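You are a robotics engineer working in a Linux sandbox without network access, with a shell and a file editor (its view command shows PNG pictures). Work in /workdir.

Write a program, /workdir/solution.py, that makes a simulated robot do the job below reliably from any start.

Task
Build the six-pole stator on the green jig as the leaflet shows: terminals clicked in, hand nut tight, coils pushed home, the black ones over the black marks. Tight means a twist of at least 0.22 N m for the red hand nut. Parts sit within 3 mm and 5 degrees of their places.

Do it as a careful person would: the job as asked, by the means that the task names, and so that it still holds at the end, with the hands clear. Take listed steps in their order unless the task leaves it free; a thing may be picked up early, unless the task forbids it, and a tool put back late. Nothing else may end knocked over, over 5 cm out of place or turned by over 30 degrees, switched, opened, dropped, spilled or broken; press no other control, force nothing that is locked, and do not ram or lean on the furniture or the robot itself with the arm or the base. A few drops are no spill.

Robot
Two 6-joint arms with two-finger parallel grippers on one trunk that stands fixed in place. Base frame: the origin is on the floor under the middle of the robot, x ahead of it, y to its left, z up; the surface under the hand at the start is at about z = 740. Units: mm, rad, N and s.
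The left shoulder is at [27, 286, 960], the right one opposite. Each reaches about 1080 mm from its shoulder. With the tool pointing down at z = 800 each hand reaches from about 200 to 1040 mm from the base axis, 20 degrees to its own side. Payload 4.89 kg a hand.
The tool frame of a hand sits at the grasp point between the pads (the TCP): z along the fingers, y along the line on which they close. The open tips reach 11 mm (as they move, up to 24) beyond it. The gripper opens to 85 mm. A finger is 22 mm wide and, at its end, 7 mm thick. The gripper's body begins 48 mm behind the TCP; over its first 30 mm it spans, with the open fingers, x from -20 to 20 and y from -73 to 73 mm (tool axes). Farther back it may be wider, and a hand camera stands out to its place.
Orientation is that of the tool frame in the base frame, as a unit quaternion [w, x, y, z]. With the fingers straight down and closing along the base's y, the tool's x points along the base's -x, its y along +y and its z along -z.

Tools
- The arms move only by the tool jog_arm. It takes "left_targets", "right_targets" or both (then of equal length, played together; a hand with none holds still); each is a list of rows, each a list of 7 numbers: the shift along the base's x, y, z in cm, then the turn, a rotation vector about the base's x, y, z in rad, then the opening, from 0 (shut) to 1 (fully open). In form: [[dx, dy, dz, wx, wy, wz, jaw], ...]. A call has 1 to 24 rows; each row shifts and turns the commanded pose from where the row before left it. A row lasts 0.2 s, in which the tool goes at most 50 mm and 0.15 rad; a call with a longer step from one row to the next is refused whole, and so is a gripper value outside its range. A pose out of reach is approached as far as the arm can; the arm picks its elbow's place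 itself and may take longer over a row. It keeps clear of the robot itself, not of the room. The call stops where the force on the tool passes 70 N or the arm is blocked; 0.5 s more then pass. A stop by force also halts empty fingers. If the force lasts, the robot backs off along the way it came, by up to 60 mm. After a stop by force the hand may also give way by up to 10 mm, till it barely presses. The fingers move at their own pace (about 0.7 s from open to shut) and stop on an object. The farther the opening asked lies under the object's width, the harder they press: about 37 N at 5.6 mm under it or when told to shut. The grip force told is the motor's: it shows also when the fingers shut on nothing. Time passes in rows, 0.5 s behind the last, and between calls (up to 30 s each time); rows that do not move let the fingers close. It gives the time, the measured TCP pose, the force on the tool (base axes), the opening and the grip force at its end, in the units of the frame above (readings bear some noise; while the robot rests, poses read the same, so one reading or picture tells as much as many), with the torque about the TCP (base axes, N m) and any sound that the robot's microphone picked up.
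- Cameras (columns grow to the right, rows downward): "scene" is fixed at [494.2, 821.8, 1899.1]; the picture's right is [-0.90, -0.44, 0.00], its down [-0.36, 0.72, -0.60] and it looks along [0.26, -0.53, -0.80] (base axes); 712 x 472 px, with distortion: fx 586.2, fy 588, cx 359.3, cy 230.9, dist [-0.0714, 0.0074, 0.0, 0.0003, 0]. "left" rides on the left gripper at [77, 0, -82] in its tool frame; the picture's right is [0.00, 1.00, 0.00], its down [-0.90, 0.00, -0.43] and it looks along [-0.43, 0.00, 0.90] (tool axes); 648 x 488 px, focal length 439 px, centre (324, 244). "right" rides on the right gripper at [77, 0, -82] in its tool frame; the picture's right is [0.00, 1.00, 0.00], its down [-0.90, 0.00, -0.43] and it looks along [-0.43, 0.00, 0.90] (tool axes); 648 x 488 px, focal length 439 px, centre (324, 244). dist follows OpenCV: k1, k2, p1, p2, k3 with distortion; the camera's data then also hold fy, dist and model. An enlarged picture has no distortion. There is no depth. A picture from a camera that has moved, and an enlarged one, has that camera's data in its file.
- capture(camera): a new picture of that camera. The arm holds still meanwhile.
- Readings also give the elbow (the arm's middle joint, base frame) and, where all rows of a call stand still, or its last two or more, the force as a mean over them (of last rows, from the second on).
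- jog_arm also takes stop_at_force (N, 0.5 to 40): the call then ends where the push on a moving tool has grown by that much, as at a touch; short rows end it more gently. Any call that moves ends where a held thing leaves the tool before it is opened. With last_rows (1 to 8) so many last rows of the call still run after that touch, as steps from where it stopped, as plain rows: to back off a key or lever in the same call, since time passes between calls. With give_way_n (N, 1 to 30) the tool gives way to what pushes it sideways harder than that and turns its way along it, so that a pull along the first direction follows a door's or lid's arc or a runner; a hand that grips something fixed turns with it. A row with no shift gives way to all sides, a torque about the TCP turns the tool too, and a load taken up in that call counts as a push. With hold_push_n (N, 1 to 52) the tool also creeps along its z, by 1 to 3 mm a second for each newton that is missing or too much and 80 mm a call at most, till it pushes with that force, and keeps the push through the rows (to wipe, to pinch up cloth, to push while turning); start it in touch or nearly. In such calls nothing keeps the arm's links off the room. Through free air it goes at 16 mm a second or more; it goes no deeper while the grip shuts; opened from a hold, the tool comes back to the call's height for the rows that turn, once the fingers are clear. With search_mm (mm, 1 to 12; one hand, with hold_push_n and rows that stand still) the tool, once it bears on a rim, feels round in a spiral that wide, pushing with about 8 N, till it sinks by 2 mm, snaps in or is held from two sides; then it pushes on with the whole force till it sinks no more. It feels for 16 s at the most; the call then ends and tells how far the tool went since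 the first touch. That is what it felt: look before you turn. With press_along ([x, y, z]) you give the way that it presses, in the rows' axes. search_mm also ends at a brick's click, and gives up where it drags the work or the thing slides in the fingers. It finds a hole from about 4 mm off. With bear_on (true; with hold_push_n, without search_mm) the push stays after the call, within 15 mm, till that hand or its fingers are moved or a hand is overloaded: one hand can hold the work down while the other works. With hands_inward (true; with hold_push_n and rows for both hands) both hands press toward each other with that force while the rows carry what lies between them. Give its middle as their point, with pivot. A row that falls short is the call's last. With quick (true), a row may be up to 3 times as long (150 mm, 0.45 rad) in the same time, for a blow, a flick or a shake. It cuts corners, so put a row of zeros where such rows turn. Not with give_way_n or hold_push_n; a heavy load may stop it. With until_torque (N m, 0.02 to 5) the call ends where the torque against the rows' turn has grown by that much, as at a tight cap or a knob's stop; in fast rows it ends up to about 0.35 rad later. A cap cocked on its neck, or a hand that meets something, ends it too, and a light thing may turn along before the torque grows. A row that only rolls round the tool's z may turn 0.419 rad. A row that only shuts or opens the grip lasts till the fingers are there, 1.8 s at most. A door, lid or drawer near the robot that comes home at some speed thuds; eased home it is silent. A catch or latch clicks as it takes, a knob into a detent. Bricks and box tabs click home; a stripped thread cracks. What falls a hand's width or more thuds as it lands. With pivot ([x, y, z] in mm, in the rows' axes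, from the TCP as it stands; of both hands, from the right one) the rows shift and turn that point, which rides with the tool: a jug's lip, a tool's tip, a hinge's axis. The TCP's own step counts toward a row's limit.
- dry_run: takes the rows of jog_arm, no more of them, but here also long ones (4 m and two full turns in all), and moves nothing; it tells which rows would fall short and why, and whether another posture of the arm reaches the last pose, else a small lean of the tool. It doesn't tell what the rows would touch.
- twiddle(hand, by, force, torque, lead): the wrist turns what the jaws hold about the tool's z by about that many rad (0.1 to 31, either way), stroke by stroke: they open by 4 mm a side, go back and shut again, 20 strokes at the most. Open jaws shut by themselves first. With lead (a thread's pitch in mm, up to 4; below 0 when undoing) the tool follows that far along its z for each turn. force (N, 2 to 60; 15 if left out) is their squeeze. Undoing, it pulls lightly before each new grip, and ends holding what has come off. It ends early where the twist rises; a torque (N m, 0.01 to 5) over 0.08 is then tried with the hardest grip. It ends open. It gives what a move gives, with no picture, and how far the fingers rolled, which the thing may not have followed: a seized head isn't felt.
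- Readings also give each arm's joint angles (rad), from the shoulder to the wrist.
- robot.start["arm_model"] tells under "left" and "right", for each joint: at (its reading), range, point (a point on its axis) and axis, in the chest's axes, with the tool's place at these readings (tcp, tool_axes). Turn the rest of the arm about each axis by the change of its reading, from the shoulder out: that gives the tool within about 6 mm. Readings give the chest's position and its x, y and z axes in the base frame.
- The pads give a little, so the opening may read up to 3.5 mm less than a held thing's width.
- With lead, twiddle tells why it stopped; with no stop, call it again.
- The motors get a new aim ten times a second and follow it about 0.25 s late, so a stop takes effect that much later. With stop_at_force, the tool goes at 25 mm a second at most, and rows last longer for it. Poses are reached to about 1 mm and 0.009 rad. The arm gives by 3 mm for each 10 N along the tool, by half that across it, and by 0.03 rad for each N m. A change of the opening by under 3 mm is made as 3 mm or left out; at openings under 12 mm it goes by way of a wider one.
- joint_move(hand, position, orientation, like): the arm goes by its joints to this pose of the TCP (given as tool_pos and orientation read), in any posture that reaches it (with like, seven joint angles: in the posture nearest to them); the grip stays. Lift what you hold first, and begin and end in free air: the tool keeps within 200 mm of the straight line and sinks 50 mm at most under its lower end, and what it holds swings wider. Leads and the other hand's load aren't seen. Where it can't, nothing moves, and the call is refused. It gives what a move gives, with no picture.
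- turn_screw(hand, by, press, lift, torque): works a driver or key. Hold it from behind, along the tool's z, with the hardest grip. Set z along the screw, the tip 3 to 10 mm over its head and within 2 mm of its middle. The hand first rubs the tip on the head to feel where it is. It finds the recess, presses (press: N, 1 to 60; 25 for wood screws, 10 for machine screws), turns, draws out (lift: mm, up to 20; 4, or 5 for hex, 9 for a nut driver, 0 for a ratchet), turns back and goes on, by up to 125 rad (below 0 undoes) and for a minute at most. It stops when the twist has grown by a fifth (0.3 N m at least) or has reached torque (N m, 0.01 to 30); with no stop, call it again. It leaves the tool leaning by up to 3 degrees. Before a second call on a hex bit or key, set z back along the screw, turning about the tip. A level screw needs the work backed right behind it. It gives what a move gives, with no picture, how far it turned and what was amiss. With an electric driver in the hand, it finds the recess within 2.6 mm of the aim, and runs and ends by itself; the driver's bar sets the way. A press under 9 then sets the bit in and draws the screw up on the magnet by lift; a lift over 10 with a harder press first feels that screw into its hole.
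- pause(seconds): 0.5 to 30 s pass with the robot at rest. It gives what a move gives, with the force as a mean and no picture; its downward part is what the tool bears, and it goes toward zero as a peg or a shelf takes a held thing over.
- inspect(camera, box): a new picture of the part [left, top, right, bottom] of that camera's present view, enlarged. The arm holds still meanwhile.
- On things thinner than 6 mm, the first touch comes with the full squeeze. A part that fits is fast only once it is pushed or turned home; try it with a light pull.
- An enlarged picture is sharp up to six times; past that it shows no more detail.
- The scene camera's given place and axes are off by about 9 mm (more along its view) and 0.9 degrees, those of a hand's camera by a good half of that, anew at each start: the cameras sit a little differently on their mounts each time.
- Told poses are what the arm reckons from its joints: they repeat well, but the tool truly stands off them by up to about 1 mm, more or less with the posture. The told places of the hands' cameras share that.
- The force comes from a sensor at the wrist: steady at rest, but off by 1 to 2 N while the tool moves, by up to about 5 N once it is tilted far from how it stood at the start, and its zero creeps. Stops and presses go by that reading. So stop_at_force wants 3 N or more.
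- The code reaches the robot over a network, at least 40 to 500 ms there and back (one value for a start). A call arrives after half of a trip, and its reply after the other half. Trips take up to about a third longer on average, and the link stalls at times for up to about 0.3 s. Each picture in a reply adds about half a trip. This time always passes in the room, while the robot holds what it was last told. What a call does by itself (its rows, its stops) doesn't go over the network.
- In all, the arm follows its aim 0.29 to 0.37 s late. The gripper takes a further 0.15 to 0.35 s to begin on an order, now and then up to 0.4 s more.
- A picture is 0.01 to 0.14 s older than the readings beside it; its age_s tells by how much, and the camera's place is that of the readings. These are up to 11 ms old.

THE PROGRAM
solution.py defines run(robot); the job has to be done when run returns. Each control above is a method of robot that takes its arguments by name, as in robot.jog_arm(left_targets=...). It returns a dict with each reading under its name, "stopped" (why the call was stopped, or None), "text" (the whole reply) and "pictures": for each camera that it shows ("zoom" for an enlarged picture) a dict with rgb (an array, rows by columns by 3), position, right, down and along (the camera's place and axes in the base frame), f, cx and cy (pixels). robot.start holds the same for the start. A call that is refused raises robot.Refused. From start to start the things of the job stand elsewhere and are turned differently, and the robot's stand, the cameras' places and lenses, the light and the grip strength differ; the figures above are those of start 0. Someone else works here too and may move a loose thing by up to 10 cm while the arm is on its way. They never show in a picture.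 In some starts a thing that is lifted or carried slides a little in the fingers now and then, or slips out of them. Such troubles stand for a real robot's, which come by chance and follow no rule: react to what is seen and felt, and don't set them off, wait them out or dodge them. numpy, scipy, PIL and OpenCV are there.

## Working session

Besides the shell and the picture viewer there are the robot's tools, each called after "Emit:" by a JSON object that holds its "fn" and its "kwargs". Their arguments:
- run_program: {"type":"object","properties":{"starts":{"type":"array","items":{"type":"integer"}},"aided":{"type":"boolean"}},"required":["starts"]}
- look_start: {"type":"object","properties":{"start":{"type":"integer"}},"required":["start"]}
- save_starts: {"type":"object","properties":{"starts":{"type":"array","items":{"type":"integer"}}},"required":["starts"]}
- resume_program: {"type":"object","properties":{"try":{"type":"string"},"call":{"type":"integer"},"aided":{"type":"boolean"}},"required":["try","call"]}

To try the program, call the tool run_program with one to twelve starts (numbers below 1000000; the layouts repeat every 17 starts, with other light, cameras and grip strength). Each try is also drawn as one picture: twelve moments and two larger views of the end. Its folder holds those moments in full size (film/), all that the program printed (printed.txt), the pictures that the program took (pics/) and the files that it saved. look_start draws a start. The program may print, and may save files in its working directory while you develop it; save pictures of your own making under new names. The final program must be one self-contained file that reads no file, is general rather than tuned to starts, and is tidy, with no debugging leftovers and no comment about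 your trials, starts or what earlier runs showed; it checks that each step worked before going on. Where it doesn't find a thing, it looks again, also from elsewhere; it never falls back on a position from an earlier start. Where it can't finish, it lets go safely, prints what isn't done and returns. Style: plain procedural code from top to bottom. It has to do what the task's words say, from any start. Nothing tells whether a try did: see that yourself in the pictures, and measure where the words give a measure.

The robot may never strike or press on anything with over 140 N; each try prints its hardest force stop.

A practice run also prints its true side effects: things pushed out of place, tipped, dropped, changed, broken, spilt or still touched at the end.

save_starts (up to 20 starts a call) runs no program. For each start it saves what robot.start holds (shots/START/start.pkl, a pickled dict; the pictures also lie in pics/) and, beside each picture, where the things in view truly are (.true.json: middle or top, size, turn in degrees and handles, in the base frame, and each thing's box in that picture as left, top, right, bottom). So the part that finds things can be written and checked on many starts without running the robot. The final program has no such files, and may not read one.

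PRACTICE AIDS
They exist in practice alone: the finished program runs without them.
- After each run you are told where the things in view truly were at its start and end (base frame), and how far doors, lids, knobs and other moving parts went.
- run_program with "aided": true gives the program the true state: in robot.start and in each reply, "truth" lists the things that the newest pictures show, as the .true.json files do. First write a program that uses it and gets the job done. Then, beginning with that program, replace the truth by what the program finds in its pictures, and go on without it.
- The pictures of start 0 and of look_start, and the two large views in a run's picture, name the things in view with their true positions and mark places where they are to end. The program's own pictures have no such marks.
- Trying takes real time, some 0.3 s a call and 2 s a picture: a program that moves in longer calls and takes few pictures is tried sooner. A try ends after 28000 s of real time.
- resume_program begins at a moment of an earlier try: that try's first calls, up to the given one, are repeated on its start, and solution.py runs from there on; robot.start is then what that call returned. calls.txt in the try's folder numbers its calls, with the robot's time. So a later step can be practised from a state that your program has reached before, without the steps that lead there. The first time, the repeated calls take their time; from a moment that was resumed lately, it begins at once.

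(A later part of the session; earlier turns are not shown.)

Emit:
{"fn": "run_program", "kwargs": {"starts": [7,8,9,10,11,12,13,14], "aided": true}}

```text
start 7: the program ran to its end; ended at 1644 s after 528 calls; force stops 0; side effects: none; picture: runs/012_start7/film.png
truly, at the start (base frame, mm): lamination pack middle [790.0, 385.0, 756.0], turned -78.0 degrees; lamination pack middle [820.0, 530.0, 756.0], turned -110.0 degrees; lamination pack middle [940.0, 445.0, 756.0], turned -82.0 degrees; copper rivet middle [871.0, 336.0, 752.0], turned -57.0 degrees; copper rivet middle [710.0, 184.0, 752.0], turned -105.0 degrees; copper rivet middle [940.0, 45.0, 757.0], turned 33.0 degrees; copper coil middle [967.0, -263.0, 754.0], turned 29.0 degrees; copper coil middle [694.0, 297.0, 754.0], turned 25.0 degrees; black coil middle [972.0, 193.0, 754.0], turned -164.0 degrees; copper coil middle [861.0, 23.0, 754.0], turned -167.0 degrees; copper coil middle [699.0, 60.0, 754.0], turned 89.0 degrees; black coil middle [898.0, -78.0, 754.0], turned -122.0 degrees; terminal plate middle [855.0, -160.0, 757.0], turned -75.0 degrees; clamp collar middle [660.0, -84.0, 750.0], turned 117.0 degrees; brass terminal middle [818.0, 42.0, 744.0], turned -131.0 degrees; brass terminal middle [910.0, 333.0, 744.0], turned -26.0 degrees
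truly, at the end (base frame, mm): lamination pack middle [820.0, 200.0, 787.0], turned -90.0 degrees; lamination pack middle [820.0, 200.0, 782.0], turned -90.0 degrees; lamination pack middle [912.0, 150.0, 751.0], turned -71.0 degrees; copper rivet middle [871.0, 336.0, 752.0], turned -57.0 degrees; copper rivet middle [710.0, 184.0, 752.0], turned -105.0 degrees; copper rivet middle [940.0, 45.0, 757.0], turned 33.0 degrees; copper coil middle [967.0, -263.0, 754.0], turned 29.0 degrees; copper coil middle [694.0, 297.0, 754.0], turned 25.0 degrees; black coil middle [972.0, 193.0, 754.0], turned -164.0 degrees; copper coil middle [861.0, 23.0, 754.0], turned -167.0 degrees; copper coil middle [699.0, 60.0, 754.0], turned 89.0 degrees; black coil middle [898.0, -78.0, 754.0], turned -122.0 degrees; terminal plate middle [855.0, -160.0, 757.0], turned -75.0 degrees; clamp collar middle [660.0, -84.0, 750.0], turned 117.0 degrees; brass terminal middle [818.0, 42.0, 744.0], turned -131.0 degrees; brass terminal middle [910.0, 333.0, 744.0], turned -26.0 degrees
Not done: pack

start 8: the program ran to its end; ended at 750 s after 274 calls; force stops 0; side effects: none; picture: runs/012_start8/film.png
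truly, at the start (base frame, mm): lamination pack middle [740.0, 285.0, 756.0], turned -78.0 degrees; lamination pack middle [770.0, 430.0, 756.0], turned -110.0 degrees; lamination pack middle [890.0, 345.0, 756.0], turned -82.0 degrees; copper rivet middle [756.0, -120.0, 752.0], turned 108.0 degrees; copper rivet middle [860.0, 184.0, 752.0], turned -53.0 degrees; copper rivet middle [965.0, 457.0, 752.0], turned -69.0 degrees; copper coil middle [950.0, -261.0, 754.0], turned -46.0 degrees; copper coil middle [901.0, 91.0, 754.0], turned 143.0 degrees; black coil middle [941.0, 9.0, 754.0], turned 10.0 degrees; copper coil middle [846.0, -139.0, 754.0], turned -159.0 degrees; copper coil middle [606.0, -117.0, 754.0], turned -54.0 degrees; black coil middle [643.0, -257.0, 754.0], turned 5.0 degrees; terminal plate middle [806.0, -262.0, 757.0], turned -74.0 degrees; clamp collar middle [894.0, -200.0, 750.0], turned 59.0 degrees; brass terminal middle [862.0, 242.0, 744.0], turned -67.0 degrees; brass terminal middle [963.0, -115.0, 744.0], turned 122.0 degrees
truly, at the end (base frame, mm): lamination pack middle [776.0, 106.0, 799.0], turned -154.0 degrees; lamination pack middle [769.0, 100.0, 782.0], turned -91.0 degrees; lamination pack middle [765.0, 101.0, 808.0], turned -93.0 degrees; copper rivet middle [756.0, -120.0, 752.0], turned 108.0 degrees; copper rivet middle [860.0, 184.0, 752.0], turned -53.0 degrees; copper rivet middle [965.0, 457.0, 752.0], turned -69.0 degrees; copper coil middle [950.0, -261.0, 754.0], turned -46.0 degrees; copper coil middle [901.0, 91.0, 754.0], turned 143.0 degrees; black coil middle [941.0, 9.0, 754.0], turned 10.0 degrees; copper coil middle [846.0, -139.0, 754.0], turned -159.0 degrees; copper coil middle [606.0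, -117.0, 754.0], turned -54.0 degrees; black coil middle [643.0, -257.0, 754.0], turned 5.0 degrees; terminal plate middle [806.0, -262.0, 757.0], turned -74.0 degrees; clamp collar middle [894.0, -200.0, 750.0], turned 59.0 degrees; brass terminal middle [862.0, 242.0, 744.0], turned -67.0 degrees; brass terminal middle [963.0, -115.0, 744.0], turned 122.0 degrees
Not done: pack

start 9: the program ran to its end; ended at 1045 s after 432 calls; force stops 0; side effects: none; picture: runs/012_start9/film.png
truly, at the start (base frame, mm): lamination pack middle [590.0, 335.0, 756.0], turned -78.0 degrees; lamination pack middle [620.0, 480.0, 756.0], turned -110.0 degrees; lamination pack middle [740.0, 395.0, 756.0], turned -82.0 degrees; copper rivet middle [510.0, 201.0, 752.0], turned -119.0 degrees; copper rivet middle [608.0, -80.0, 752.0], turned -144.0 degrees; copper rivet middle [813.0, 14.0, 752.0], turned -175.0 degrees; copper coil middle [507.0, -88.0, 754.0], turned 113.0 degrees; copper coil middle [738.0, -166.0, 754.0], turned -93.0 degrees; black coil middle [799.0, -47.0, 754.0], turned 8.0 degrees; copper coil middle [708.0, 292.0, 754.0], turned -70.0 degrees; copper coil middle [717.0, -326.0, 754.0], turned -105.0 degrees; black coil middle [616.0, 18.0, 754.0], turned 33.0 degrees; terminal plate middle [655.0, -210.0, 757.0], turned -75.0 degrees; clamp collar middle [454.0, -159.0, 750.0], turned 56.0 degrees; brass terminal middle [631.0, -39.0, 744.0], turned 83.0 degrees; brass terminal middle [475.0, 125.0, 744.0], turned -170.0 degrees
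truly, at the end (base frame, mm): lamination pack middle [620.0, 149.0, 791.0], turned -90.0 degrees; lamination pack middle [620.0, 150.0, 782.0], turned -90.0 degrees; lamination pack middle [620.0, 149.0, 787.0], turned -90.0 degrees; copper rivet middle [609.0, 168.0, 786.0], turned -136.0 degrees; copper rivet middle [609.0, 132.0, 786.0], turned -68.0 degrees; copper rivet middle [641.0, 150.0, 786.0], turned 179.0 degrees; copper coil middle [507.0, -88.0, 754.0], turned 113.0 degrees; copper coil middle [738.0, -166.0, 754.0], turned -93.0 degrees; black coil middle [799.0, -47.0, 754.0], turned 8.0 degrees; copper coil middle [708.0, 292.0, 754.0], turned -70.0 degrees; copper coil middle [717.0, -326.0, 754.0], turned -105.0 degrees; black coil middle [616.0, 18.0, 754.0], turned 33.0 degrees; terminal plate middle [619.0, 150.0, 797.0], turned -89.0 degrees; clamp collar middle [454.0, -159.0, 750.0], turned 56.0 degrees; brass terminal middle [631.0, 131.0, 804.0], turned 151.0 degrees; brass terminal middle [630.0, 169.0, 804.0], turned -148.0 degrees
Not done: terminal

start 10: the program ran to its end; ended at 633 s after 244 calls; force stops 0; side effects: none; picture: runs/012_start10/film.png
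truly, at the start (base frame, mm): lamination pack middle [790.0, 335.0, 756.0], turned -78.0 degrees; lamination pack middle [820.0, 480.0, 756.0], turned -110.0 degrees; lamination pack middle [940.0, 395.0, 756.0], turned -82.0 degrees; copper rivet middle [709.0, 279.0, 752.0], turned -64.0 degrees; copper rivet middle [899.0, 167.0, 752.0], turned -108.0 degrees; copper rivet middle [860.0, -107.0, 752.0], turned -22.0 degrees; copper coil middle [859.0, 10.0, 754.0], turned -3.0 degrees; copper coil middle [637.0, 168.0, 754.0], turned -111.0 degrees; black coil middle [942.0, -248.0, 754.0], turned -14.0 degrees; copper coil middle [676.0, 51.0, 754.0], turned 43.0 degrees; copper coil middle [699.0, 128.0, 754.0], turned -70.0 degrees; black coil middle [923.0, 77.0, 754.0], turned -26.0 degrees; terminal plate middle [855.0, -210.0, 757.0], turned -75.0 degrees; clamp collar middle [674.0, -92.0, 750.0], turned -105.0 degrees; brass terminal middle [905.0, 252.0, 744.0], turned -161.0 degrees; brass terminal middle [987.0, 55.0, 744.0], turned 83.0 degrees
truly, at the end (base frame, mm): lamination pack middle [819.0, 141.0, 804.0], turned -87.0 degrees; lamination pack middle [820.0, 149.0, 782.0], turned -93.0 degrees; lamination pack middle [816.0, 143.0, 798.0], turned -9.0 degrees; copper rivet middle [709.0, 279.0, 752.0], turned -64.0 degrees; copper rivet middle [899.0, 167.0, 752.0], turned -108.0 degrees; copper rivet middle [860.0, -107.0, 752.0], turned -22.0 degrees; copper coil middle [859.0, 10.0, 754.0], turned -3.0 degrees; copper coil middle [637.0, 168.0, 754.0], turned -111.0 degrees; black coil middle [942.0, -248.0, 754.0], turned -14.0 degrees; copper coil middle [676.0, 51.0, 754.0], turned 43.0 degrees; copper coil middle [699.0,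 128.0, 754.0], turned -70.0 degrees; black coil middle [923.0, 77.0, 754.0], turned -26.0 degrees; terminal plate middle [855.0, -210.0, 757.0], turned -75.0 degrees; clamp collar middle [674.0, -92.0, 750.0], turned -105.0 degrees; brass terminal middle [905.0, 252.0, 744.0], turned -161.0 degrees; brass terminal middle [987.0, 55.0, 744.0], turned 83.0 degrees
Not done: pack

start 11: the program ran to its end; ended at 476 s after 199 calls; force stops 0; side effects: none; picture: runs/012_start11/film.png
truly, at the start (base frame, mm): lamination pack middle [690.0, 385.0, 756.0], turned -78.0 degrees; lamination pack middle [720.0, 530.0, 756.0], turned -110.0 degrees; lamination pack middle [840.0, 445.0, 756.0], turned -82.0 degrees; copper rivet middle [604.0, 390.0, 752.0], turned -93.0 degrees; copper rivet middle [915.0, 122.0, 752.0], turned -93.0 degrees; copper rivet middle [917.0, 81.0, 752.0], turned 152.0 degrees; copper coil middle [757.0, 71.0, 754.0], turned -173.0 degrees; copper coil middle [886.0, -86.0, 754.0], turned -47.0 degrees; black coil middle [654.0, 20.0, 754.0], turned -101.0 degrees; copper coil middle [589.0, 200.0, 754.0], turned -120.0 degrees; copper coil middle [803.0, 350.0, 754.0], turned -47.0 degrees; black coil middle [639.0, -104.0, 754.0], turned 90.0 degrees; terminal plate middle [755.0, -160.0, 757.0], turned -75.0 degrees; clamp collar middle [767.0, -82.0, 750.0], turned 91.0 degrees; brass terminal middle [721.0, -36.0, 744.0], turned 30.0 degrees; brass terminal middle [818.0, -94.0, 744.0], turned -173.0 degrees
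truly, at the end (base frame, mm): lamination pack middle [729.0, 200.0, 803.0], turned -89.0 degrees; lamination pack middle [721.0, 200.0, 796.0], turned -67.0 degrees; lamination pack middle [729.0, 200.0, 798.0], turned -84.0 degrees; copper rivet middle [604.0, 390.0, 752.0], turned -93.0 degrees; copper rivet middle [915.0, 122.0, 752.0], turned -93.0 degrees; copper rivet middle [917.0, 81.0, 752.0], turned 152.0 degrees; copper coil middle [757.0, 71.0, 754.0], turned -173.0 degrees; copper coil middle [886.0, -86.0, 754.0], turned -47.0 degrees; black coil middle [654.0, 20.0, 754.0], turned -101.0 degrees; copper coil middle [589.0, 200.0, 754.0], turned -120.0 degrees; copper coil middle [803.0, 350.0, 754.0], turned -47.0 degrees; black coil middle [639.0, -104.0, 754.0], turned 90.0 degrees; terminal plate middle [755.0, -160.0, 757.0], turned -75.0 degrees; clamp collar middle [767.0, -82.0, 750.0], turned 91.0 degrees; brass terminal middle [721.0, -36.0, 744.0], turned 30.0 degrees; brass terminal middle [818.0, -94.0, 744.0], turned -173.0 degrees
Not done: pack

start 12: the program ran to its end; ended at 1661 s after 530 calls; force stops 0; side effects: none; picture: runs/012_start12/film.png
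truly, at the start (base frame, mm): lamination pack middle [740.0, 285.0, 756.0], turned -78.0 degrees; lamination pack middle [770.0, 430.0, 756.0], turned -110.0 degrees; lamination pack middle [890.0, 345.0, 756.0], turned -82.0 degrees; copper rivet middle [870.0, 201.0, 752.0], turned -28.0 degrees; copper rivet middle [852.0, 25.0, 752.0], turned -140.0 degrees; copper rivet middle [625.0, 73.0, 752.0], turned -40.0 degrees; copper coil middle [890.0, -239.0, 754.0], turned -30.0 degrees; copper coil middle [573.0, -21.0, 754.0], turned -65.0 degrees; black coil middle [774.0, -21.0, 754.0], turned -53.0 degrees; copper coil middle [906.0, -315.0, 754.0], turned 19.0 degrees; copper coil middle [827.0, -168.0, 754.0], turned 97.0 degrees; black coil middle [928.0, -174.0, 754.0], turned -94.0 degrees; terminal plate middle [805.0, -260.0, 757.0], turned -75.0 degrees; clamp collar middle [898.0, 38.0, 750.0], turned 51.0 degrees; brass terminal middle [850.0, -56.0, 749.0], turned -86.0 degrees; brass terminal middle [900.0, 104.0, 744.0], turned -83.0 degrees
truly, at the end (base frame, mm): lamination pack middle [770.0, 99.0, 787.0], turned -90.0 degrees; lamination pack middle [770.0, 99.0, 782.0], turned -90.0 degrees; lamination pack middle [770.0, 100.0, 791.0], turned -90.0 degrees; copper rivet middle [791.0, 99.0, 786.0], turned -44.0 degrees; copper rivet middle [756.0, 137.0, 756.0], turned 39.0 degrees; copper rivet middle [759.0, 118.0, 786.0], turned -50.0 degrees; copper coil middle [890.0, -239.0, 754.0], turned -30.0 degrees; black coil middle [774.0, -21.0, 754.0], turned -53.0 degrees; copper coil middle [906.0, -315.0, 754.0], turned 19.0 degrees; copper coil middle [827.0, -168.0, 754.0], turned 97.0 degrees; black coil middle [928.0, -174.0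, 754.0], turned -94.0 degrees; terminal plate middle [805.0, -260.0, 757.0], turned -75.0 degrees; clamp collar middle [898.0, 38.0, 750.0], turned 51.0 degrees; brass terminal middle [901.0, 101.0, 744.0], turned -3.0 degrees; brass terminal middle [799.0, -101.0, 744.0], turned -40.0 degrees; red hand nut middle [734.0, -358.0, 750.0], turned 101.0 degrees
Not done: rivet

start 13: the program ran to its end; ended at 2441 s after 879 calls; force stops 1, the hardest at 111 N; side effects: none; picture: runs/012_start13/film.png
truly, at the start (base frame, mm): lamination pack middle [640.0, 235.0, 756.0], turned -78.0 degrees; lamination pack middle [670.0, 380.0, 756.0], turned -110.0 degrees; lamination pack middle [790.0, 295.0, 756.0], turned -82.0 degrees; copper rivet middle [914.0, 289.0, 752.0], turned -110.0 degrees; copper rivet middle [471.0, 13.0, 752.0], turned -85.0 degrees; copper rivet middle [615.0, -137.0, 752.0], turned 136.0 degrees; copper coil middle [764.0, 149.0, 754.0], turned 10.0 degrees; copper coil middle [555.0, 28.0, 754.0], turned 101.0 degrees; black coil middle [691.0, -102.0, 754.0], turned -133.0 degrees; copper coil middle [423.0, -217.0, 754.0], turned 151.0 degrees; copper coil middle [471.0, 120.0, 754.0], turned 157.0 degrees; black coil middle [823.0, -224.0, 754.0], turned -137.0 degrees; terminal plate middle [705.0, -310.0, 757.0], turned -75.0 degrees; clamp collar middle [792.0, 57.0, 750.0], turned 36.0 degrees; brass terminal middle [527.0, 68.0, 744.0], turned -172.0 degrees; brass terminal middle [835.0, -319.0, 744.0], turned 178.0 degrees
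truly, at the end (base frame, mm): lamination pack middle [670.0, 50.0, 791.0], turned -90.0 degrees; copper coil middle [703.0, 69.0, 786.0], turned 29.0 degrees; copper coil middle [704.0, 30.0, 786.0], turned 152.0 degrees; black coil middle [670.0, 88.0, 786.0], turned 90.0 degrees; copper coil middle [637.0, 68.0, 786.0], turned 150.0 degrees; copper coil middle [732.0, 50.0, 766.0], turned -150.0 degrees; black coil middle [670.0, 11.0, 786.0], turned -91.0 degrees; terminal plate middle [670.0, 50.0, 797.0], turned -91.0 degrees; clamp collar middle [670.0, 50.0, 810.0], turned 30.0 degrees; brass terminal middle [649.0, 50.0, 804.0], turned 149.0 degrees; brass terminal middle [681.0, 68.0, 804.0], turned 81.0 degrees; red hand nut middle [670.0, 50.0, 830.0], turned -28.0 degrees; magnet cage middle [670.0, -700.0, 753.0], turned -90.0 degrees
Not done: copper coil

start 14: the program ran to its end; ended at 1448 s after 488 calls; force stops 1, the hardest at 78 N; side effects: none; picture: runs/012_start14/film.png
truly, at the start (base frame, mm): lamination pack middle [640.0, 235.0, 756.0], turned -78.0 degrees; lamination pack middle [670.0, 380.0, 756.0], turned -110.0 degrees; lamination pack middle [790.0, 295.0, 756.0], turned -82.0 degrees; copper rivet middle [810.0, 121.0, 757.0], turned -46.0 degrees; copper rivet middle [757.0, 178.0, 752.0], turned -60.0 degrees; copper rivet middle [849.0, -127.0, 752.0], turned 131.0 degrees; copper coil middle [677.0, -227.0, 754.0], turned -140.0 degrees; copper coil middle [615.0, -86.0, 754.0], turned 108.0 degrees; black coil middle [685.0, -106.0, 754.0], turned -159.0 degrees; copper coil middle [545.0, 96.0, 754.0], turned 15.0 degrees; copper coil middle [626.0, -217.0, 754.0], turned 77.0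 degrees; black coil middle [595.0, -291.0, 754.0], turned -16.0 degrees; terminal plate middle [705.0, -310.0, 757.0], turned -75.0 degrees; clamp collar middle [574.0, -348.0, 750.0], turned 163.0 degrees; brass terminal middle [604.0, -401.0, 744.0], turned -1.0 degrees; brass terminal middle [635.0, 133.0, 744.0], turned 175.0 degrees
truly, at the end (base frame, mm): lamination pack middle [670.0, 50.0, 787.0], turned -90.0 degrees; lamination pack middle [670.0, 50.0, 782.0], turned -90.0 degrees; lamination pack middle [670.0, 50.0, 791.0], turned -90.0 degrees; copper rivet middle [691.0, 50.0, 786.0], turned -51.0 degrees; copper rivet middle [660.0, 69.0, 786.0], turned -84.0 degrees; copper rivet middle [661.0, 5.0, 756.0], turned 114.0 degrees; copper coil middle [677.0, -227.0, 754.0], turned -140.0 degrees; copper coil middle [615.0, -86.0, 754.0], turned 108.0 degrees; black coil middle [685.0, -106.0, 754.0], turned -159.0 degrees; copper coil middle [626.0, -217.0, 754.0], turned 77.0 degrees; black coil middle [595.0, -291.0, 754.0], turned -16.0 degrees; terminal plate middle [705.0, -310.0, 757.0], turned -75.0 degrees; clamp collar middle [574.0, -348.0, 750.0], turned 163.0 degrees; brass terminal middle [604.0, -401.0, 744.0], turned -1.0 degrees; brass terminal middle [635.0, 133.0, 744.0], turned 175.0 degrees; red hand nut middle [829.0, 33.0, 750.0], turned -90.0 degrees
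Not done: rivet
```

```bash
cd /workdir; python3 dev/sum.py runs/012_start{7,8,9,10,11}/ | cut -c1-150 | sed 's/ t=.*//; s/ cpu.*//' | awk '!/examine None/' | awk '{k=$0; sub(/^ L[0-9]+ /,"",k); if(k!=p)print; p=k}' | head -150
```

```text
== runs/012_start7/ Not done: pack
 L115 [2:pack] ! dropping pack [24. -6. 89.]
 L125 [2:pack] < seated_gap None
 L133 [2:pack] < finish False
 L134 [2:pack] > search pack [842.79 195.62 870.22]
 L137 [2:pack] < stray_on_work None
 L165 [2:pack] < stray_on_work <pack [910.2 185.7 751.8] up[-0.04 -0.17  0.98] s1.00 rise-0.28>
 L184 [2:pack] < best_nudge (left, [921.34 248.78 766.34] r[137.9 115.7   0. ], [914.91 212.34 766.34] r[137.9 115.7   0. ]) 
 L185 [2:pack] > nudge <pack [910.2 185.7 751.8] up[-0.04 -0.17  0.98] s1.00 rise-0.28> left [921.34 248.78 766.34] r[137.9 1
 L190 [2:pack] > search pack [903.79 149.25 751.81]
 L192 [2:pack] < stray_on_work None
 L209 [2:pack] < stray_on_work <pack [910.6 168.8 751.9] up[-0.07 -0.16  0.98] s1.00 rise0.07>
 L228 [2:pack] < best_nudge (left, [884.3   95.57 774.77] r[-17.2 130.8  23.5], [902.8  127.61 774.77] r[-17.2 130.8  23.5]) 
 L229 [2:pack] > nudge <pack [910.6 168.8 751.9] up[-0.07 -0.16  0.98] s1.00 rise0.07> left [884.3   95.57 774.77] r[-17.2 13
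 L234 [2:pack] > search pack [929.06 200.8  751.85]
 L236 [2:pack] < stray_on_work None
 L258 [2:pack] < stray_on_work <pack [910.8 172.6 751.8] up[-0.07 -0.16  0.98] s1.00 rise0.24>
 L277 [2:pack] < best_nudge (left, [884.61  99.41 774.77] r[-17.2 130.8  23.5], [903.11 131.46 774.77] r[-17.2 130.8  23.5]) 
 L278 [2:pack] > nudge <pack [910.8 172.6 751.8] up[-0.07 -0.16  0.98] s1.00 rise0.24> left [884.61  99.41 774.77] r[-17.2 13
 L283 [2:pack] > search pack [929.31 204.67 751.85]
 L287 [2:pack] < stray_on_work None
 L315 [2:pack] < search None
 L316 [2:pack] > search pack
 L319 [2:pack] < stray_on_work None
 L344 [2:pack] < stray_on_work <pack [911.6 176.4 751.7] up[-0.07 -0.16  0.99] s1.00 rise-0.12>
 L363 [2:pack] < best_nudge (left, [941.91 233.33 769.35] r[-153.5  -88.6  -31.3], [923.41 201.29 769.35] r[-153.5  -88.6  -3
 L364 [2:pack] > nudge <pack [911.6 176.4 751.7] up[-0.07 -0.16  0.99] s1.00 rise-0.12> left [941.91 233.33 769.35] r[-153.5 
 L369 [2:pack] > search pack [893.08 144.4  751.67]
 L371 [2:pack] < stray_on_work None
 L393 [2:pack] < stray_on_work <pack [909.1 165.7 752. ] up[-0.03 -0.18  0.98] s1.00 rise-0.15>
 L412 [2:pack] < best_nudge (left, [883.49  94.1  774.77] r[-17.2 130.8  23.5], [901.99 126.14 774.77] r[-17.2 130.8  23.5]) 
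 L413 [2:pack] > nudge <pack [909.1 165.7 752. ] up[-0.03 -0.18  0.98] s1.00 rise-0.15> left [883.49  94.1  774.77] r[-17.2 1
 L418 [2:pack] > search pack [927.58 197.73 751.96]
 L421 [2:pack] < stray_on_work None
 L441 [2:pack] < stray_on_work <pack [911.7 168.4 751.6] up[-0.04 -0.17  0.98] s1.00 rise-0.01>
 L460 [2:pack] < best_nudge (left, [945.32 114.49 769.35] r[140.4 -81.   14.3], [926.82 146.54 769.35] r[140.4 -81.   14.3]) 
 L461 [2:pack] > nudge <pack [911.7 168.4 751.6] up[-0.04 -0.17  0.98] s1.00 rise-0.01> left [945.32 114.49 769.35] r[140.4 -
 L466 [2:pack] > search pack [893.16 200.46 751.63]
 L469 [2:pack] < stray_on_work None
 L489 [2:pack] < stray_on_work <pack [906.6 179.  752.3] up[-0.02 -0.19  0.98] s1.00 rise0.04>
 L508 [2:pack] < best_nudge (left, [918.   243.37 766.34] r[137.9 115.7   0. ], [911.57 206.93 766.34] r[137.9 115.7   0. ]) 
 L509 [2:pack] > nudge <pack [906.6 179.  752.3] up[-0.02 -0.19  0.98] s1.00 rise0.04> left [918.   243.37 766.34] r[137.9 11
 L514 [2:pack] > search pack [900.21 142.52 752.27]
 L517 [2:pack] < stray_on_work None
 L535 [2:pack] < search None
 L536 [2:pack] > search pack
 L542 [2:pack] < stray_on_work None
 L567 [2:pack] < search None
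 L568 [2:pack] < do_step False
== runs/012_start8/ Not done: pack
 L81 [1:pack] ! dropping pack [  9. -15.  89.]
 L91 [1:pack] < seated_gap None
 L99 [1:pack] < finish False
 L100 [1:pack] > search pack [780.09  86.46 870.54]
 L113 [1:pack] < stray_on_work None
 L171 [1:pack] #153 jog_arm left pos[770.4, 100.3, 859.3] open 42.0 row 8 left: the held thing left the tool
 L173 [1:pack] < slide_in False
 L176 [1:pack] > search pack [589.94  11.15 771.3 ]
 L177 [1:pack] < search None
 L193 [1:pack] #181 jog_arm left pos[770.9, 99.4, 889.6] open 54.0 row 12 left: the held thing left the tool
 L195 [1:pack] < slide_in False
 L196 [1:pack] > search pack
 L198 [1:pack] < stray_on_work None
 L205 [1:pack] < search None
 L206 [1:pack] < do_step False
== runs/012_start9/ Not done: terminal
 L424 [9:terminal] ! dropping terminal [-10.  23.  89.]
 L434 [9:terminal] < seated_gap None
 L442 [9:terminal] < finish False
 L443 [9:terminal] > search terminal [610.12 173.55 870.77]
 L461 [9:terminal] < stray_on_work None
 L503 [9:terminal] < search None
 L504 [9:terminal] > search terminal
 L505 [9:terminal] #337 jog_arm right pos[391.2, 473.8, 901.0] open 84.7 None right hand out of reach, approached as far as the arm can: row 19 (row 1
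 L533 [9:terminal] < stray_on_work None
 L573 [9:terminal] < search None
 L574 [9:terminal] < do_step False
== runs/012_start10/ Not done: pack
 L79 [1:pack] ! dropping pack [ 6.  6. 89.]
 L89 [1:pack] < seated_gap None
 L97 [1:pack] < finish False
 L98 [1:pack] > search pack [826.53 154.97 870.46]
 L100 [1:pack] < stray_on_work None
 L118 [1:pack] < search None
 L160 [1:pack] < slide_in False
 L161 [1:pack] > search pack
 L163 [1:pack] < stray_on_work None
 L183 [1:pack] < search None
 L184 [1:pack] < do_step False
== runs/012_start11/ Not done: pack
 L45 [0:pack] #63 jog_arm left pos[720.0, 200.3, 890.1] open 23.1 row 14 left: the held thing left the tool
 L47 [0:pack] < slide_in False
 L111 [0:pack] > search pack
 L113 [0:pack] < stray_on_work None
 L122 [0:pack] #196 jog_arm right pos[797.2, -393.6, 928.4] open 85.3 None right hand out of reach, approached as far as the arm can: row 2 (row 2: th
 L123 [0:pack] < search None
 L124 [0:pack] < do_step False
```

```bash
cd /workdir && python3 dev/sum.py runs/012_start{12,13,14}/ | cut -c1-170 | sed 's/ t=.*//; s/ cpu.*//' | awk '!/examine None/' | awk '{k=$0; sub(/^ L[0-9]+ /,"",k); if(k!=p)print; p=k}' | head -150
```

```text
== runs/012_start12/ Not done: rivet
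 L190 [4:rivet] ! dropping rivet [-6. 12. 89.]
 L200 [4:rivet] < seated_gap None
 L208 [4:rivet] < finish False
 L209 [4:rivet] > search rivet [763.45 110.94 869.65]
 L234 [4:rivet] < best_nudge (left, [735.   200.08 787.01] r[-49.8 120.3   7.9], [772.   200.08 787.01] r[-49.8 120.3   7.9]) 
 L235 [4:rivet] > nudge <rivet [755.7 135.8 756.4] up[ 0.99 -0.01  0.15] s1.00 rise-0.71> left [735.   200.08 787.01] r[-49.8 
 L240 [4:rivet] > search rivet [792.75 135.82 756.41]
 L255 [4:rivet] < stray_on_work None
 L291 [4:rivet] < search None
 L350 [5:rivet] < best_nudge (left, [734.71 200.05 787.01] r[-49.8 120.3   7.9], [771.71 200.05 787.01] r[-49.8 120.3   7.9]) 
 L351 [5:rivet] > nudge <rivet [755.4 135.8 756.4] up[ 0.99 -0.02  0.15] s1.00 rise-0.19> left [734.71 200.05 787.01] r[-49.8 
 L356 [5:rivet] > search rivet [792.45 135.8  756.42]
 L388 [5:rivet] < best_nudge (left, [734.87 200.05 787.03] r[-49.8 120.3   7.9], [771.87 200.05 787.03] r[-49.8 120.3   7.9]) 
 L389 [5:rivet] > nudge <rivet [755.7 135.8 756.4] up[ 0.63 -0.76  0.15] s1.00 rise-0.18> left [734.87 200.05 787.03] r[-49.8 
 L394 [5:rivet] > search rivet [792.65 135.8  756.42]
 L410 [5:rivet] < stray_on_work None
 L447 [5:rivet] < best_nudge (left, [734.75 200.16 787.  ] r[-49.8 120.3   7.9], [771.75 200.16 787.  ] r[-49.8 120.3   7.9]) 
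 L448 [5:rivet] > nudge <rivet [755.5 135.9 756.4] up[ 0.99 -0.01  0.15] s1.00 rise-0.26> left [734.75 200.16 787.  ] r[-49.8 
 L453 [5:rivet] > search rivet [792.49 135.9  756.41]
 L481 [5:rivet] < stray_on_work None
 L515 [5:rivet] < search None
 L539 [5:rivet] < best_nudge (left, [734.74 200.04 787.  ] r[-49.8 120.3   7.9], [771.74 200.04 787.  ] r[-49.8 120.3   7.9]) 
 L540 [5:rivet] > nudge <rivet [755.5 135.8 756.4] up[0.99 0.   0.15] s1.00 rise-0.15> left [734.74 200.04 787.  ] r[-49.8 120
 L545 [5:rivet] > search rivet [792.49 135.78 756.41]
 L568 [5:rivet] < best_nudge (left, [735.12 200.14 787.01] r[-49.8 120.3   7.9], [772.12 200.14 787.01] r[-49.8 120.3   7.9]) 
 L569 [5:rivet] > nudge <rivet [755.9 135.9 756.4] up[ 0.99 -0.02  0.15] s1.00 rise-0.35> left [735.12 200.14 787.01] r[-49.8 
 L574 [5:rivet] > search rivet [792.86 135.88 756.41]
 L603 [5:rivet] < stray_on_work None
 L625 [5:rivet] < stray_on_work <rivet [904.8 101.7 736.5] up[ 0.52 -0.06  0.85] s1.00 rise0.00>
 L643 [5:rivet] < pick_up False
 L644 [5:rivet] > search rivet [904.78 101.67 736.51]
 L664 [5:rivet] < stray_on_work None
 L697 [5:rivet] < search None
 L720 [5:rivet] < best_nudge (left, [734.64 199.99 787.01] r[-49.8 120.3   7.9], [771.64 199.99 787.01] r[-49.8 120.3   7.9]) 
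 L721 [5:rivet] > nudge <rivet [755.4 135.7 756.4] up[ 0.99 -0.02  0.15] s1.00 rise0.10> left [734.64 199.99 787.01] r[-49.8 1
 L726 [5:rivet] > search rivet [792.37 135.73 756.41]
 L750 [5:rivet] < best_nudge (left, [734.58 200.   787.01] r[-49.8 120.3   7.9], [771.58 200.   787.01] r[-49.8 120.3   7.9]) 
 L751 [5:rivet] > nudge <rivet [755.3 135.7 756.4] up[ 0.99 -0.01  0.15] s1.00 rise0.10> left [734.58 200.   787.01] r[-49.8 1
 L756 [5:rivet] > search rivet [792.32 135.74 756.41]
 L780 [5:rivet] < best_nudge (left, [734.6  200.09 787.01] r[-49.8 120.3   7.9], [771.6  200.09 787.01] r[-49.8 120.3   7.9]) 
 L781 [5:rivet] > nudge <rivet [755.3 135.8 756.4] up[ 0.99 -0.02  0.15] s1.00 rise-0.08> left [734.6  200.09 787.01] r[-49.8 
 L786 [5:rivet] > search rivet [792.33 135.83 756.42]
 L825 [5:rivet] < stray_on_work None
 L849 [5:rivet] < best_nudge (left, [734.78 200.05 787.01] r[-49.8 120.3   7.9], [771.78 200.05 787.01] r[-49.8 120.3   7.9]) 
 L850 [5:rivet] > nudge <rivet [755.5 135.8 756.4] up[ 0.99 -0.02  0.15] s1.00 rise-0.34> left [734.78 200.05 787.01] r[-49.8 
 L855 [5:rivet] > search rivet [792.51 135.79 756.42]
 L888 [5:rivet] < stray_on_work None
 L937 [5:rivet] < best_nudge (left, [735.21 200.16 787.01] r[-49.8 120.3   7.9], [772.21 200.16 787.01] r[-49.8 120.3   7.9]) 
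 L938 [5:rivet] > nudge <rivet [756.  135.9 756.4] up[ 0.99 -0.02  0.15] s1.00 rise-0.57> left [735.21 200.16 787.01] r[-49.8 
 L943 [5:rivet] > search rivet [793.02 135.9  756.41]
 L967 [5:rivet] < best_nudge (left, [734.98 200.2  787.01] r[-49.8 120.3   7.9], [771.98 200.2  787.01] r[-49.8 120.3   7.9]) 
 L968 [5:rivet] > nudge <rivet [755.7 135.9 756.4] up[ 0.99 -0.02  0.15] s1.00 rise-0.77> left [734.98 200.2  787.01] r[-49.8 
 L973 [5:rivet] > search rivet [792.72 135.94 756.42]
 L1002 [5:rivet] < stray_on_work None
 L1026 [5:rivet] < best_nudge (left, [734.66 200.04 787.01] r[-49.8 120.3   7.9], [771.66 200.04 787.01] r[-49.8 120.3   7.9]) 
 L1027 [5:rivet] > nudge <rivet [755.4 135.8 756.4] up[ 0.99 -0.02  0.15] s1.00 rise0.17> left [734.66 200.04 787.01] r[-49.8 1
 L1032 [5:rivet] > search rivet [792.39 135.78 756.42]
 L1055 [5:rivet] < best_nudge (left, [734.85 200.05 787.01] r[-49.8 120.3   7.9], [771.85 200.05 787.01] r[-49.8 120.3   7.9]) 
 L1056 [5:rivet] > nudge <rivet [755.6 135.8 756.4] up[ 0.99 -0.02  0.15] s1.00 rise-0.13> left [734.85 200.05 787.01] r[-49.8 
 L1061 [5:rivet] < do_step False
== runs/012_start13/ Not done: copper coil
 L227 [5:rivet] ! dropping rivet [-27. -17.  89.]
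 L237 [5:rivet] < seated_gap None
 L245 [5:rivet] < finish False
 L246 [5:rivet] > search rivet [642.37  34.62 869.7 ]
 L258 [5:rivet] < stray_on_work None
 L277 [5:rivet] < stray_on_work <rivet [642.9  34.5 807.2] up[-0.  0.  1.] s1.00 rise0.00>
 L324 [6:plate] ! dropping plate [ 0. -0. 89.]
 L367 [7:terminal] ! dropping terminal [ 15. -14.  89.]
 L377 [7:terminal] < seated_gap None
 L385 [7:terminal] < finish False
 L386 [7:terminal] > search terminal [685.73  37.41 870.95]
 L411 [7:terminal] < best_nudge (right, [757.67  12.95 766.91] r[179.3 -15.7   0. ], [764.1   49.39 766.91] r[179.3 -15.7   0. ])
 L412 [7:terminal] > nudge <terminal [762.   37.8 745.4] up[ 1.   -0.03  0.  ] s1.00 rise0.52> right [757.67  12.95 766.91] r[179
 L419 [7:terminal] > search terminal [768.47  74.21 745.36]
 L443 [7:terminal] < stray_on_work <terminal [768.4  58.5 745.4] up[ 1.   -0.01 -0.  ] s1.00 rise0.38>
 L547 [8:terminal] ! dropping terminal [29.  3. 89.]
 L557 [8:terminal] < seated_gap None
 L565 [8:terminal] < finish False
 L566 [8:terminal] > search terminal [699.46  52.75 869.06]
 L675 [9:terminal] ! dropping terminal [-35. -21.  89.]
 L685 [9:terminal] < seated_gap None
 L693 [9:terminal] < finish False
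 L694 [9:terminal] > search terminal [635.25  29.98 870.07]
 L793 [11:nut] < pick_up False
 L794 [11:nut] > search nut [ 933.06 -212.08  751.46]
 L929 [14:copper coil] ! dropping copper coil [ 36. -22.  89.]
 L939 [14:copper coil] < seated_gap None
 L947 [14:copper coil] < finish False
 L948 [14:copper coil] > search copper coil [705.27  28.63 870.24]
 L959 [14:copper coil] < stray_on_work None
 L1017 [14:copper coil] < stray_on_work <copper coil [705.1  28.6 809.8] up[0. 0. 1.] s1.00 rise0.00>
 L1067 [15:copper coil] ! dropping copper coil [62. -1. 89.]
 L1068 [15:copper coil] #653 jog_arm left pos[732.8, 49.4, 889.6] open 35.5 None heard: thud
 L1077 [15:copper coil] < seated_gap None
 L1085 [15:copper coil] < finish False
 L1086 [15:copper coil] > search copper coil [731.89  50.59 870.19]
 L1103 [15:copper coil] < stray_on_work None
 L1135 [15:copper coil] < search None
 L1217 [17:copper coil] > search copper coil
 L1222 [17:copper coil] #785 jog_arm right pos[429.7, 420.3, 940.8] open 84.8 row 22 left: the force on the tool passed its limit at 111 N (the readings are from after 
 L1224 [17:copper coil] #787 jog_arm right pos[429.4, -479.4, 1009.0] open 84.8 None stops so far: 1, the hardest at 111 N
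 L1225 [17:copper coil] #788 jog_arm right pos[429.7, -479.6, 1009.2] open 84.8 None stops so far: 1, the hardest at 111 N
 L1226 [17:copper coil] #789 jog_arm left pos[648.2, 80.9, 960.6] open 85.2 None stops so far: 1, the hardest at 111 N
 L1227 [17:copper coil] < stray_on_work None
 L1228 [17:copper coil] #790 jog_arm left pos[520.7, 469.8, 928.6] open 85.2 None stops so far: 1, the hardest at 111 N
 L1230 [17:copper coil] #792 jog_arm left pos[430.5, 478.3, 1011.1] open 85.2 None stops so far: 1, the hardest at 111 N
 L1231 [17:copper coil] #793 jog_arm right pos[649.2, 36.2, 952.5] open 84.8 None stops so far: 1, the hardest at 111 N
 L1232 [17:copper coil] #795 jog_arm right pos[609.7, 45.8, 908.5] open 84.8 None stops so far: 1, the hardest at 111 N
 L1236 [17:copper coil] < stray_on_work None
 L1237 [17:copper coil] #797 jog_arm right pos[430.0, -480.2, 1009.3] open 84.8 None stops so far: 1, the hardest at 111 N
 L1238 [17:copper coil] #798 jog_arm left pos[687.5, 472.2, 928.7] open 85.2 None stops so far: 1, the hardest at 111 N
 L1240 [17:copper coil] #800 jog_arm left pos[669.7, 75.1, 952.3] open 85.2 None stops so far: 1, the hardest at 111 N
 L1241 [17:copper coil] #802 jog_arm left pos[610.5, 46.0, 907.3] open 85.2 None stops so far: 1, the hardest at 111 N
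 L1254 [17:copper coil] < stray_on_work None
 L1255 [17:copper coil] #804 jog_arm left pos[856.3, 474.8, 928.4] open 85.2 None stops so far: 1, the hardest at 111 N
 L1257 [17:copper coil] #806 jog_arm left pos[430.8, 477.5, 1010.1] open 85.2 None stops so far: 1, the hardest at 111 N
 L1258 [17:copper coil] #807 jog_arm right pos[671.5, 22.0, 952.3] open 84.8 None stops so far: 1, the hardest at 111 N
 L1259 [17:copper coil] #809 jog_arm right pos[611.3, 45.8, 907.6] open 84.8 None stops so far: 1, the hardest at 111 N
 L1265 [17:copper coil] < stray_on_work None
 L1266 [17:copper coil] #811 jog_arm right pos[428.3, -480.2, 1010.2] open 84.8 None stops so far: 1, the hardest at 111 N
 L1267 [17:copper coil] #812 jog_arm left pos[865.5, 392.8, 928.7] open 85.2 None stops so far: 1, the hardest at 111 N
 L1268 [17:copper coil] #814 jog_arm left pos[695.6, 393.3, 928.7] open 85.2 None stops so far: 1, the hardest at 111 N
 L1269 [17:copper coil] #816 jog_arm left pos[527.5, 394.8, 928.3] open 85.2 None stops so far: 1, the hardest at 111 N
 L1271 [17:copper coil] #818 jog_arm left pos[749.9, 8.7, 893.6] open 85.2 None stops so far: 1, the hardest at 111 N
 L1272 [17:copper coil] #821 jog_arm left pos[690.6, 5.4, 882.2] open 85.2 None stops so far: 1, the hardest at 111 N
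 L1274 [17:copper coil] #823 jog_arm left pos[430.2, 477.5, 1009.9] open 85.2 None stops so far: 1, the hardest at 111 N
 L1275 [17:copper coil] #824 jog_arm right pos[356.6, 303.1, 928.3] open 84.8 None stops so far: 1, the hardest at 111 N
 L1276 [17:copper coil] #826 jog_arm right pos[407.4, 101.8, 928.5] open 84.8 None stops so far: 1, the hardest at 111 N
 L1277 [17:copper coil] #828 jog_arm right pos[429.6, -481.4, 1010.9] open 84.8 None stops so far: 1, the hardest at 111 N
 L1278 [17:copper coil] #829 jog_arm left pos[501.9, 174.2, 928.8] open 85.2 None stops so far: 1, the hardest at 111 N
 L1279 [17:copper coil] #831 jog_arm left pos[673.5, 166.5, 928.2] open 85.2 None stops so far: 1, the hardest at 111 N
 L1280 [17:copper coil] #833 jog_arm left pos[843.2, 161.2, 927.7] open 85.2 None stops so far: 1, the hardest at 111 N
 L1281 [17:copper coil] #835 jog_arm left pos[884.0, 72.2, 927.6] open 85.2 None stops so far: 1, the hardest at 111 N
 L1282 [17:copper coil] #837 jog_arm left pos[719.8, 76.5, 928.3] open 85.2 None stops so far: 1, the hardest at 111 N
 L1283 [17:copper coil] #839 jog_arm left pos[558.9, 81.3, 928.7] open 85.2 None stops so far: 1, the hardest at 111 N
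 L1284 [17:copper coil] #841 jog_arm left pos[402.9, 85.0, 927.9] open 85.2 None stops so far: 1, the hardest at 111 N
 L1285 [17:copper coil] #843 jog_arm left pos[430.0, 478.8, 1010.8] open 85.2 None stops so far: 1, the hardest at 111 N
 L1286 [17:copper coil] #844 jog_arm right pos[377.6, -232.4, 928.0] open 84.8 None stops so far: 1, the hardest at 111 N
 L1287 [17:copper coil] #846 jog_arm right pos[535.5, -224.2, 928.3] open 84.8 None stops so far: 1, the hardest at 111 N
 L1289 [17:copper coil] #848 jog_arm right pos[429.8, -481.0, 1010.9] open 84.8 None stops so far: 1, the hardest at 111 N
 L1290 [17:copper coil] #849 jog_arm left pos[756.6, 69.7, 896.1] open 85.2 None stops so far: 1, the hardest at 111 N
 L1291 [17:copper coil] #852 jog_arm left pos[696.2, 63.2, 882.4] open 85.2 None stops so far: 1, the hardest at 111 N
 L1293 [17:copper coil] #854 jog_arm left pos[430.6, 477.7, 1010.8] open 85.2 None stops so far: 1, the hardest at 111 N
 L1294 [17:copper coil] #855 jog_arm right pos[699.3, -219.8, 927.7] open 84.8 None stops so far: 1, the hardest at 111 N
 L1295 [17:copper coil] #857 jog_arm right pos[864.7, -216.7, 927.5] open 84.8 None stops so far: 1, the hardest at 111 N
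 L1296 [17:copper coil] #859 jog_arm right pos[858.7, -300.5, 927.8] open 84.8 None stops so far: 1, the hardest at 111 N
 L1297 [17:copper coil] #861 jog_arm right pos[686.9, -302.0, 927.5] open 84.8 None stops so far: 1, the hardest at 111 N
 L1298 [17:copper coil] #863 jog_arm right pos[515.8, -304.8, 927.8] open 84.8 None stops so far: 1, the hardest at 111 N
```

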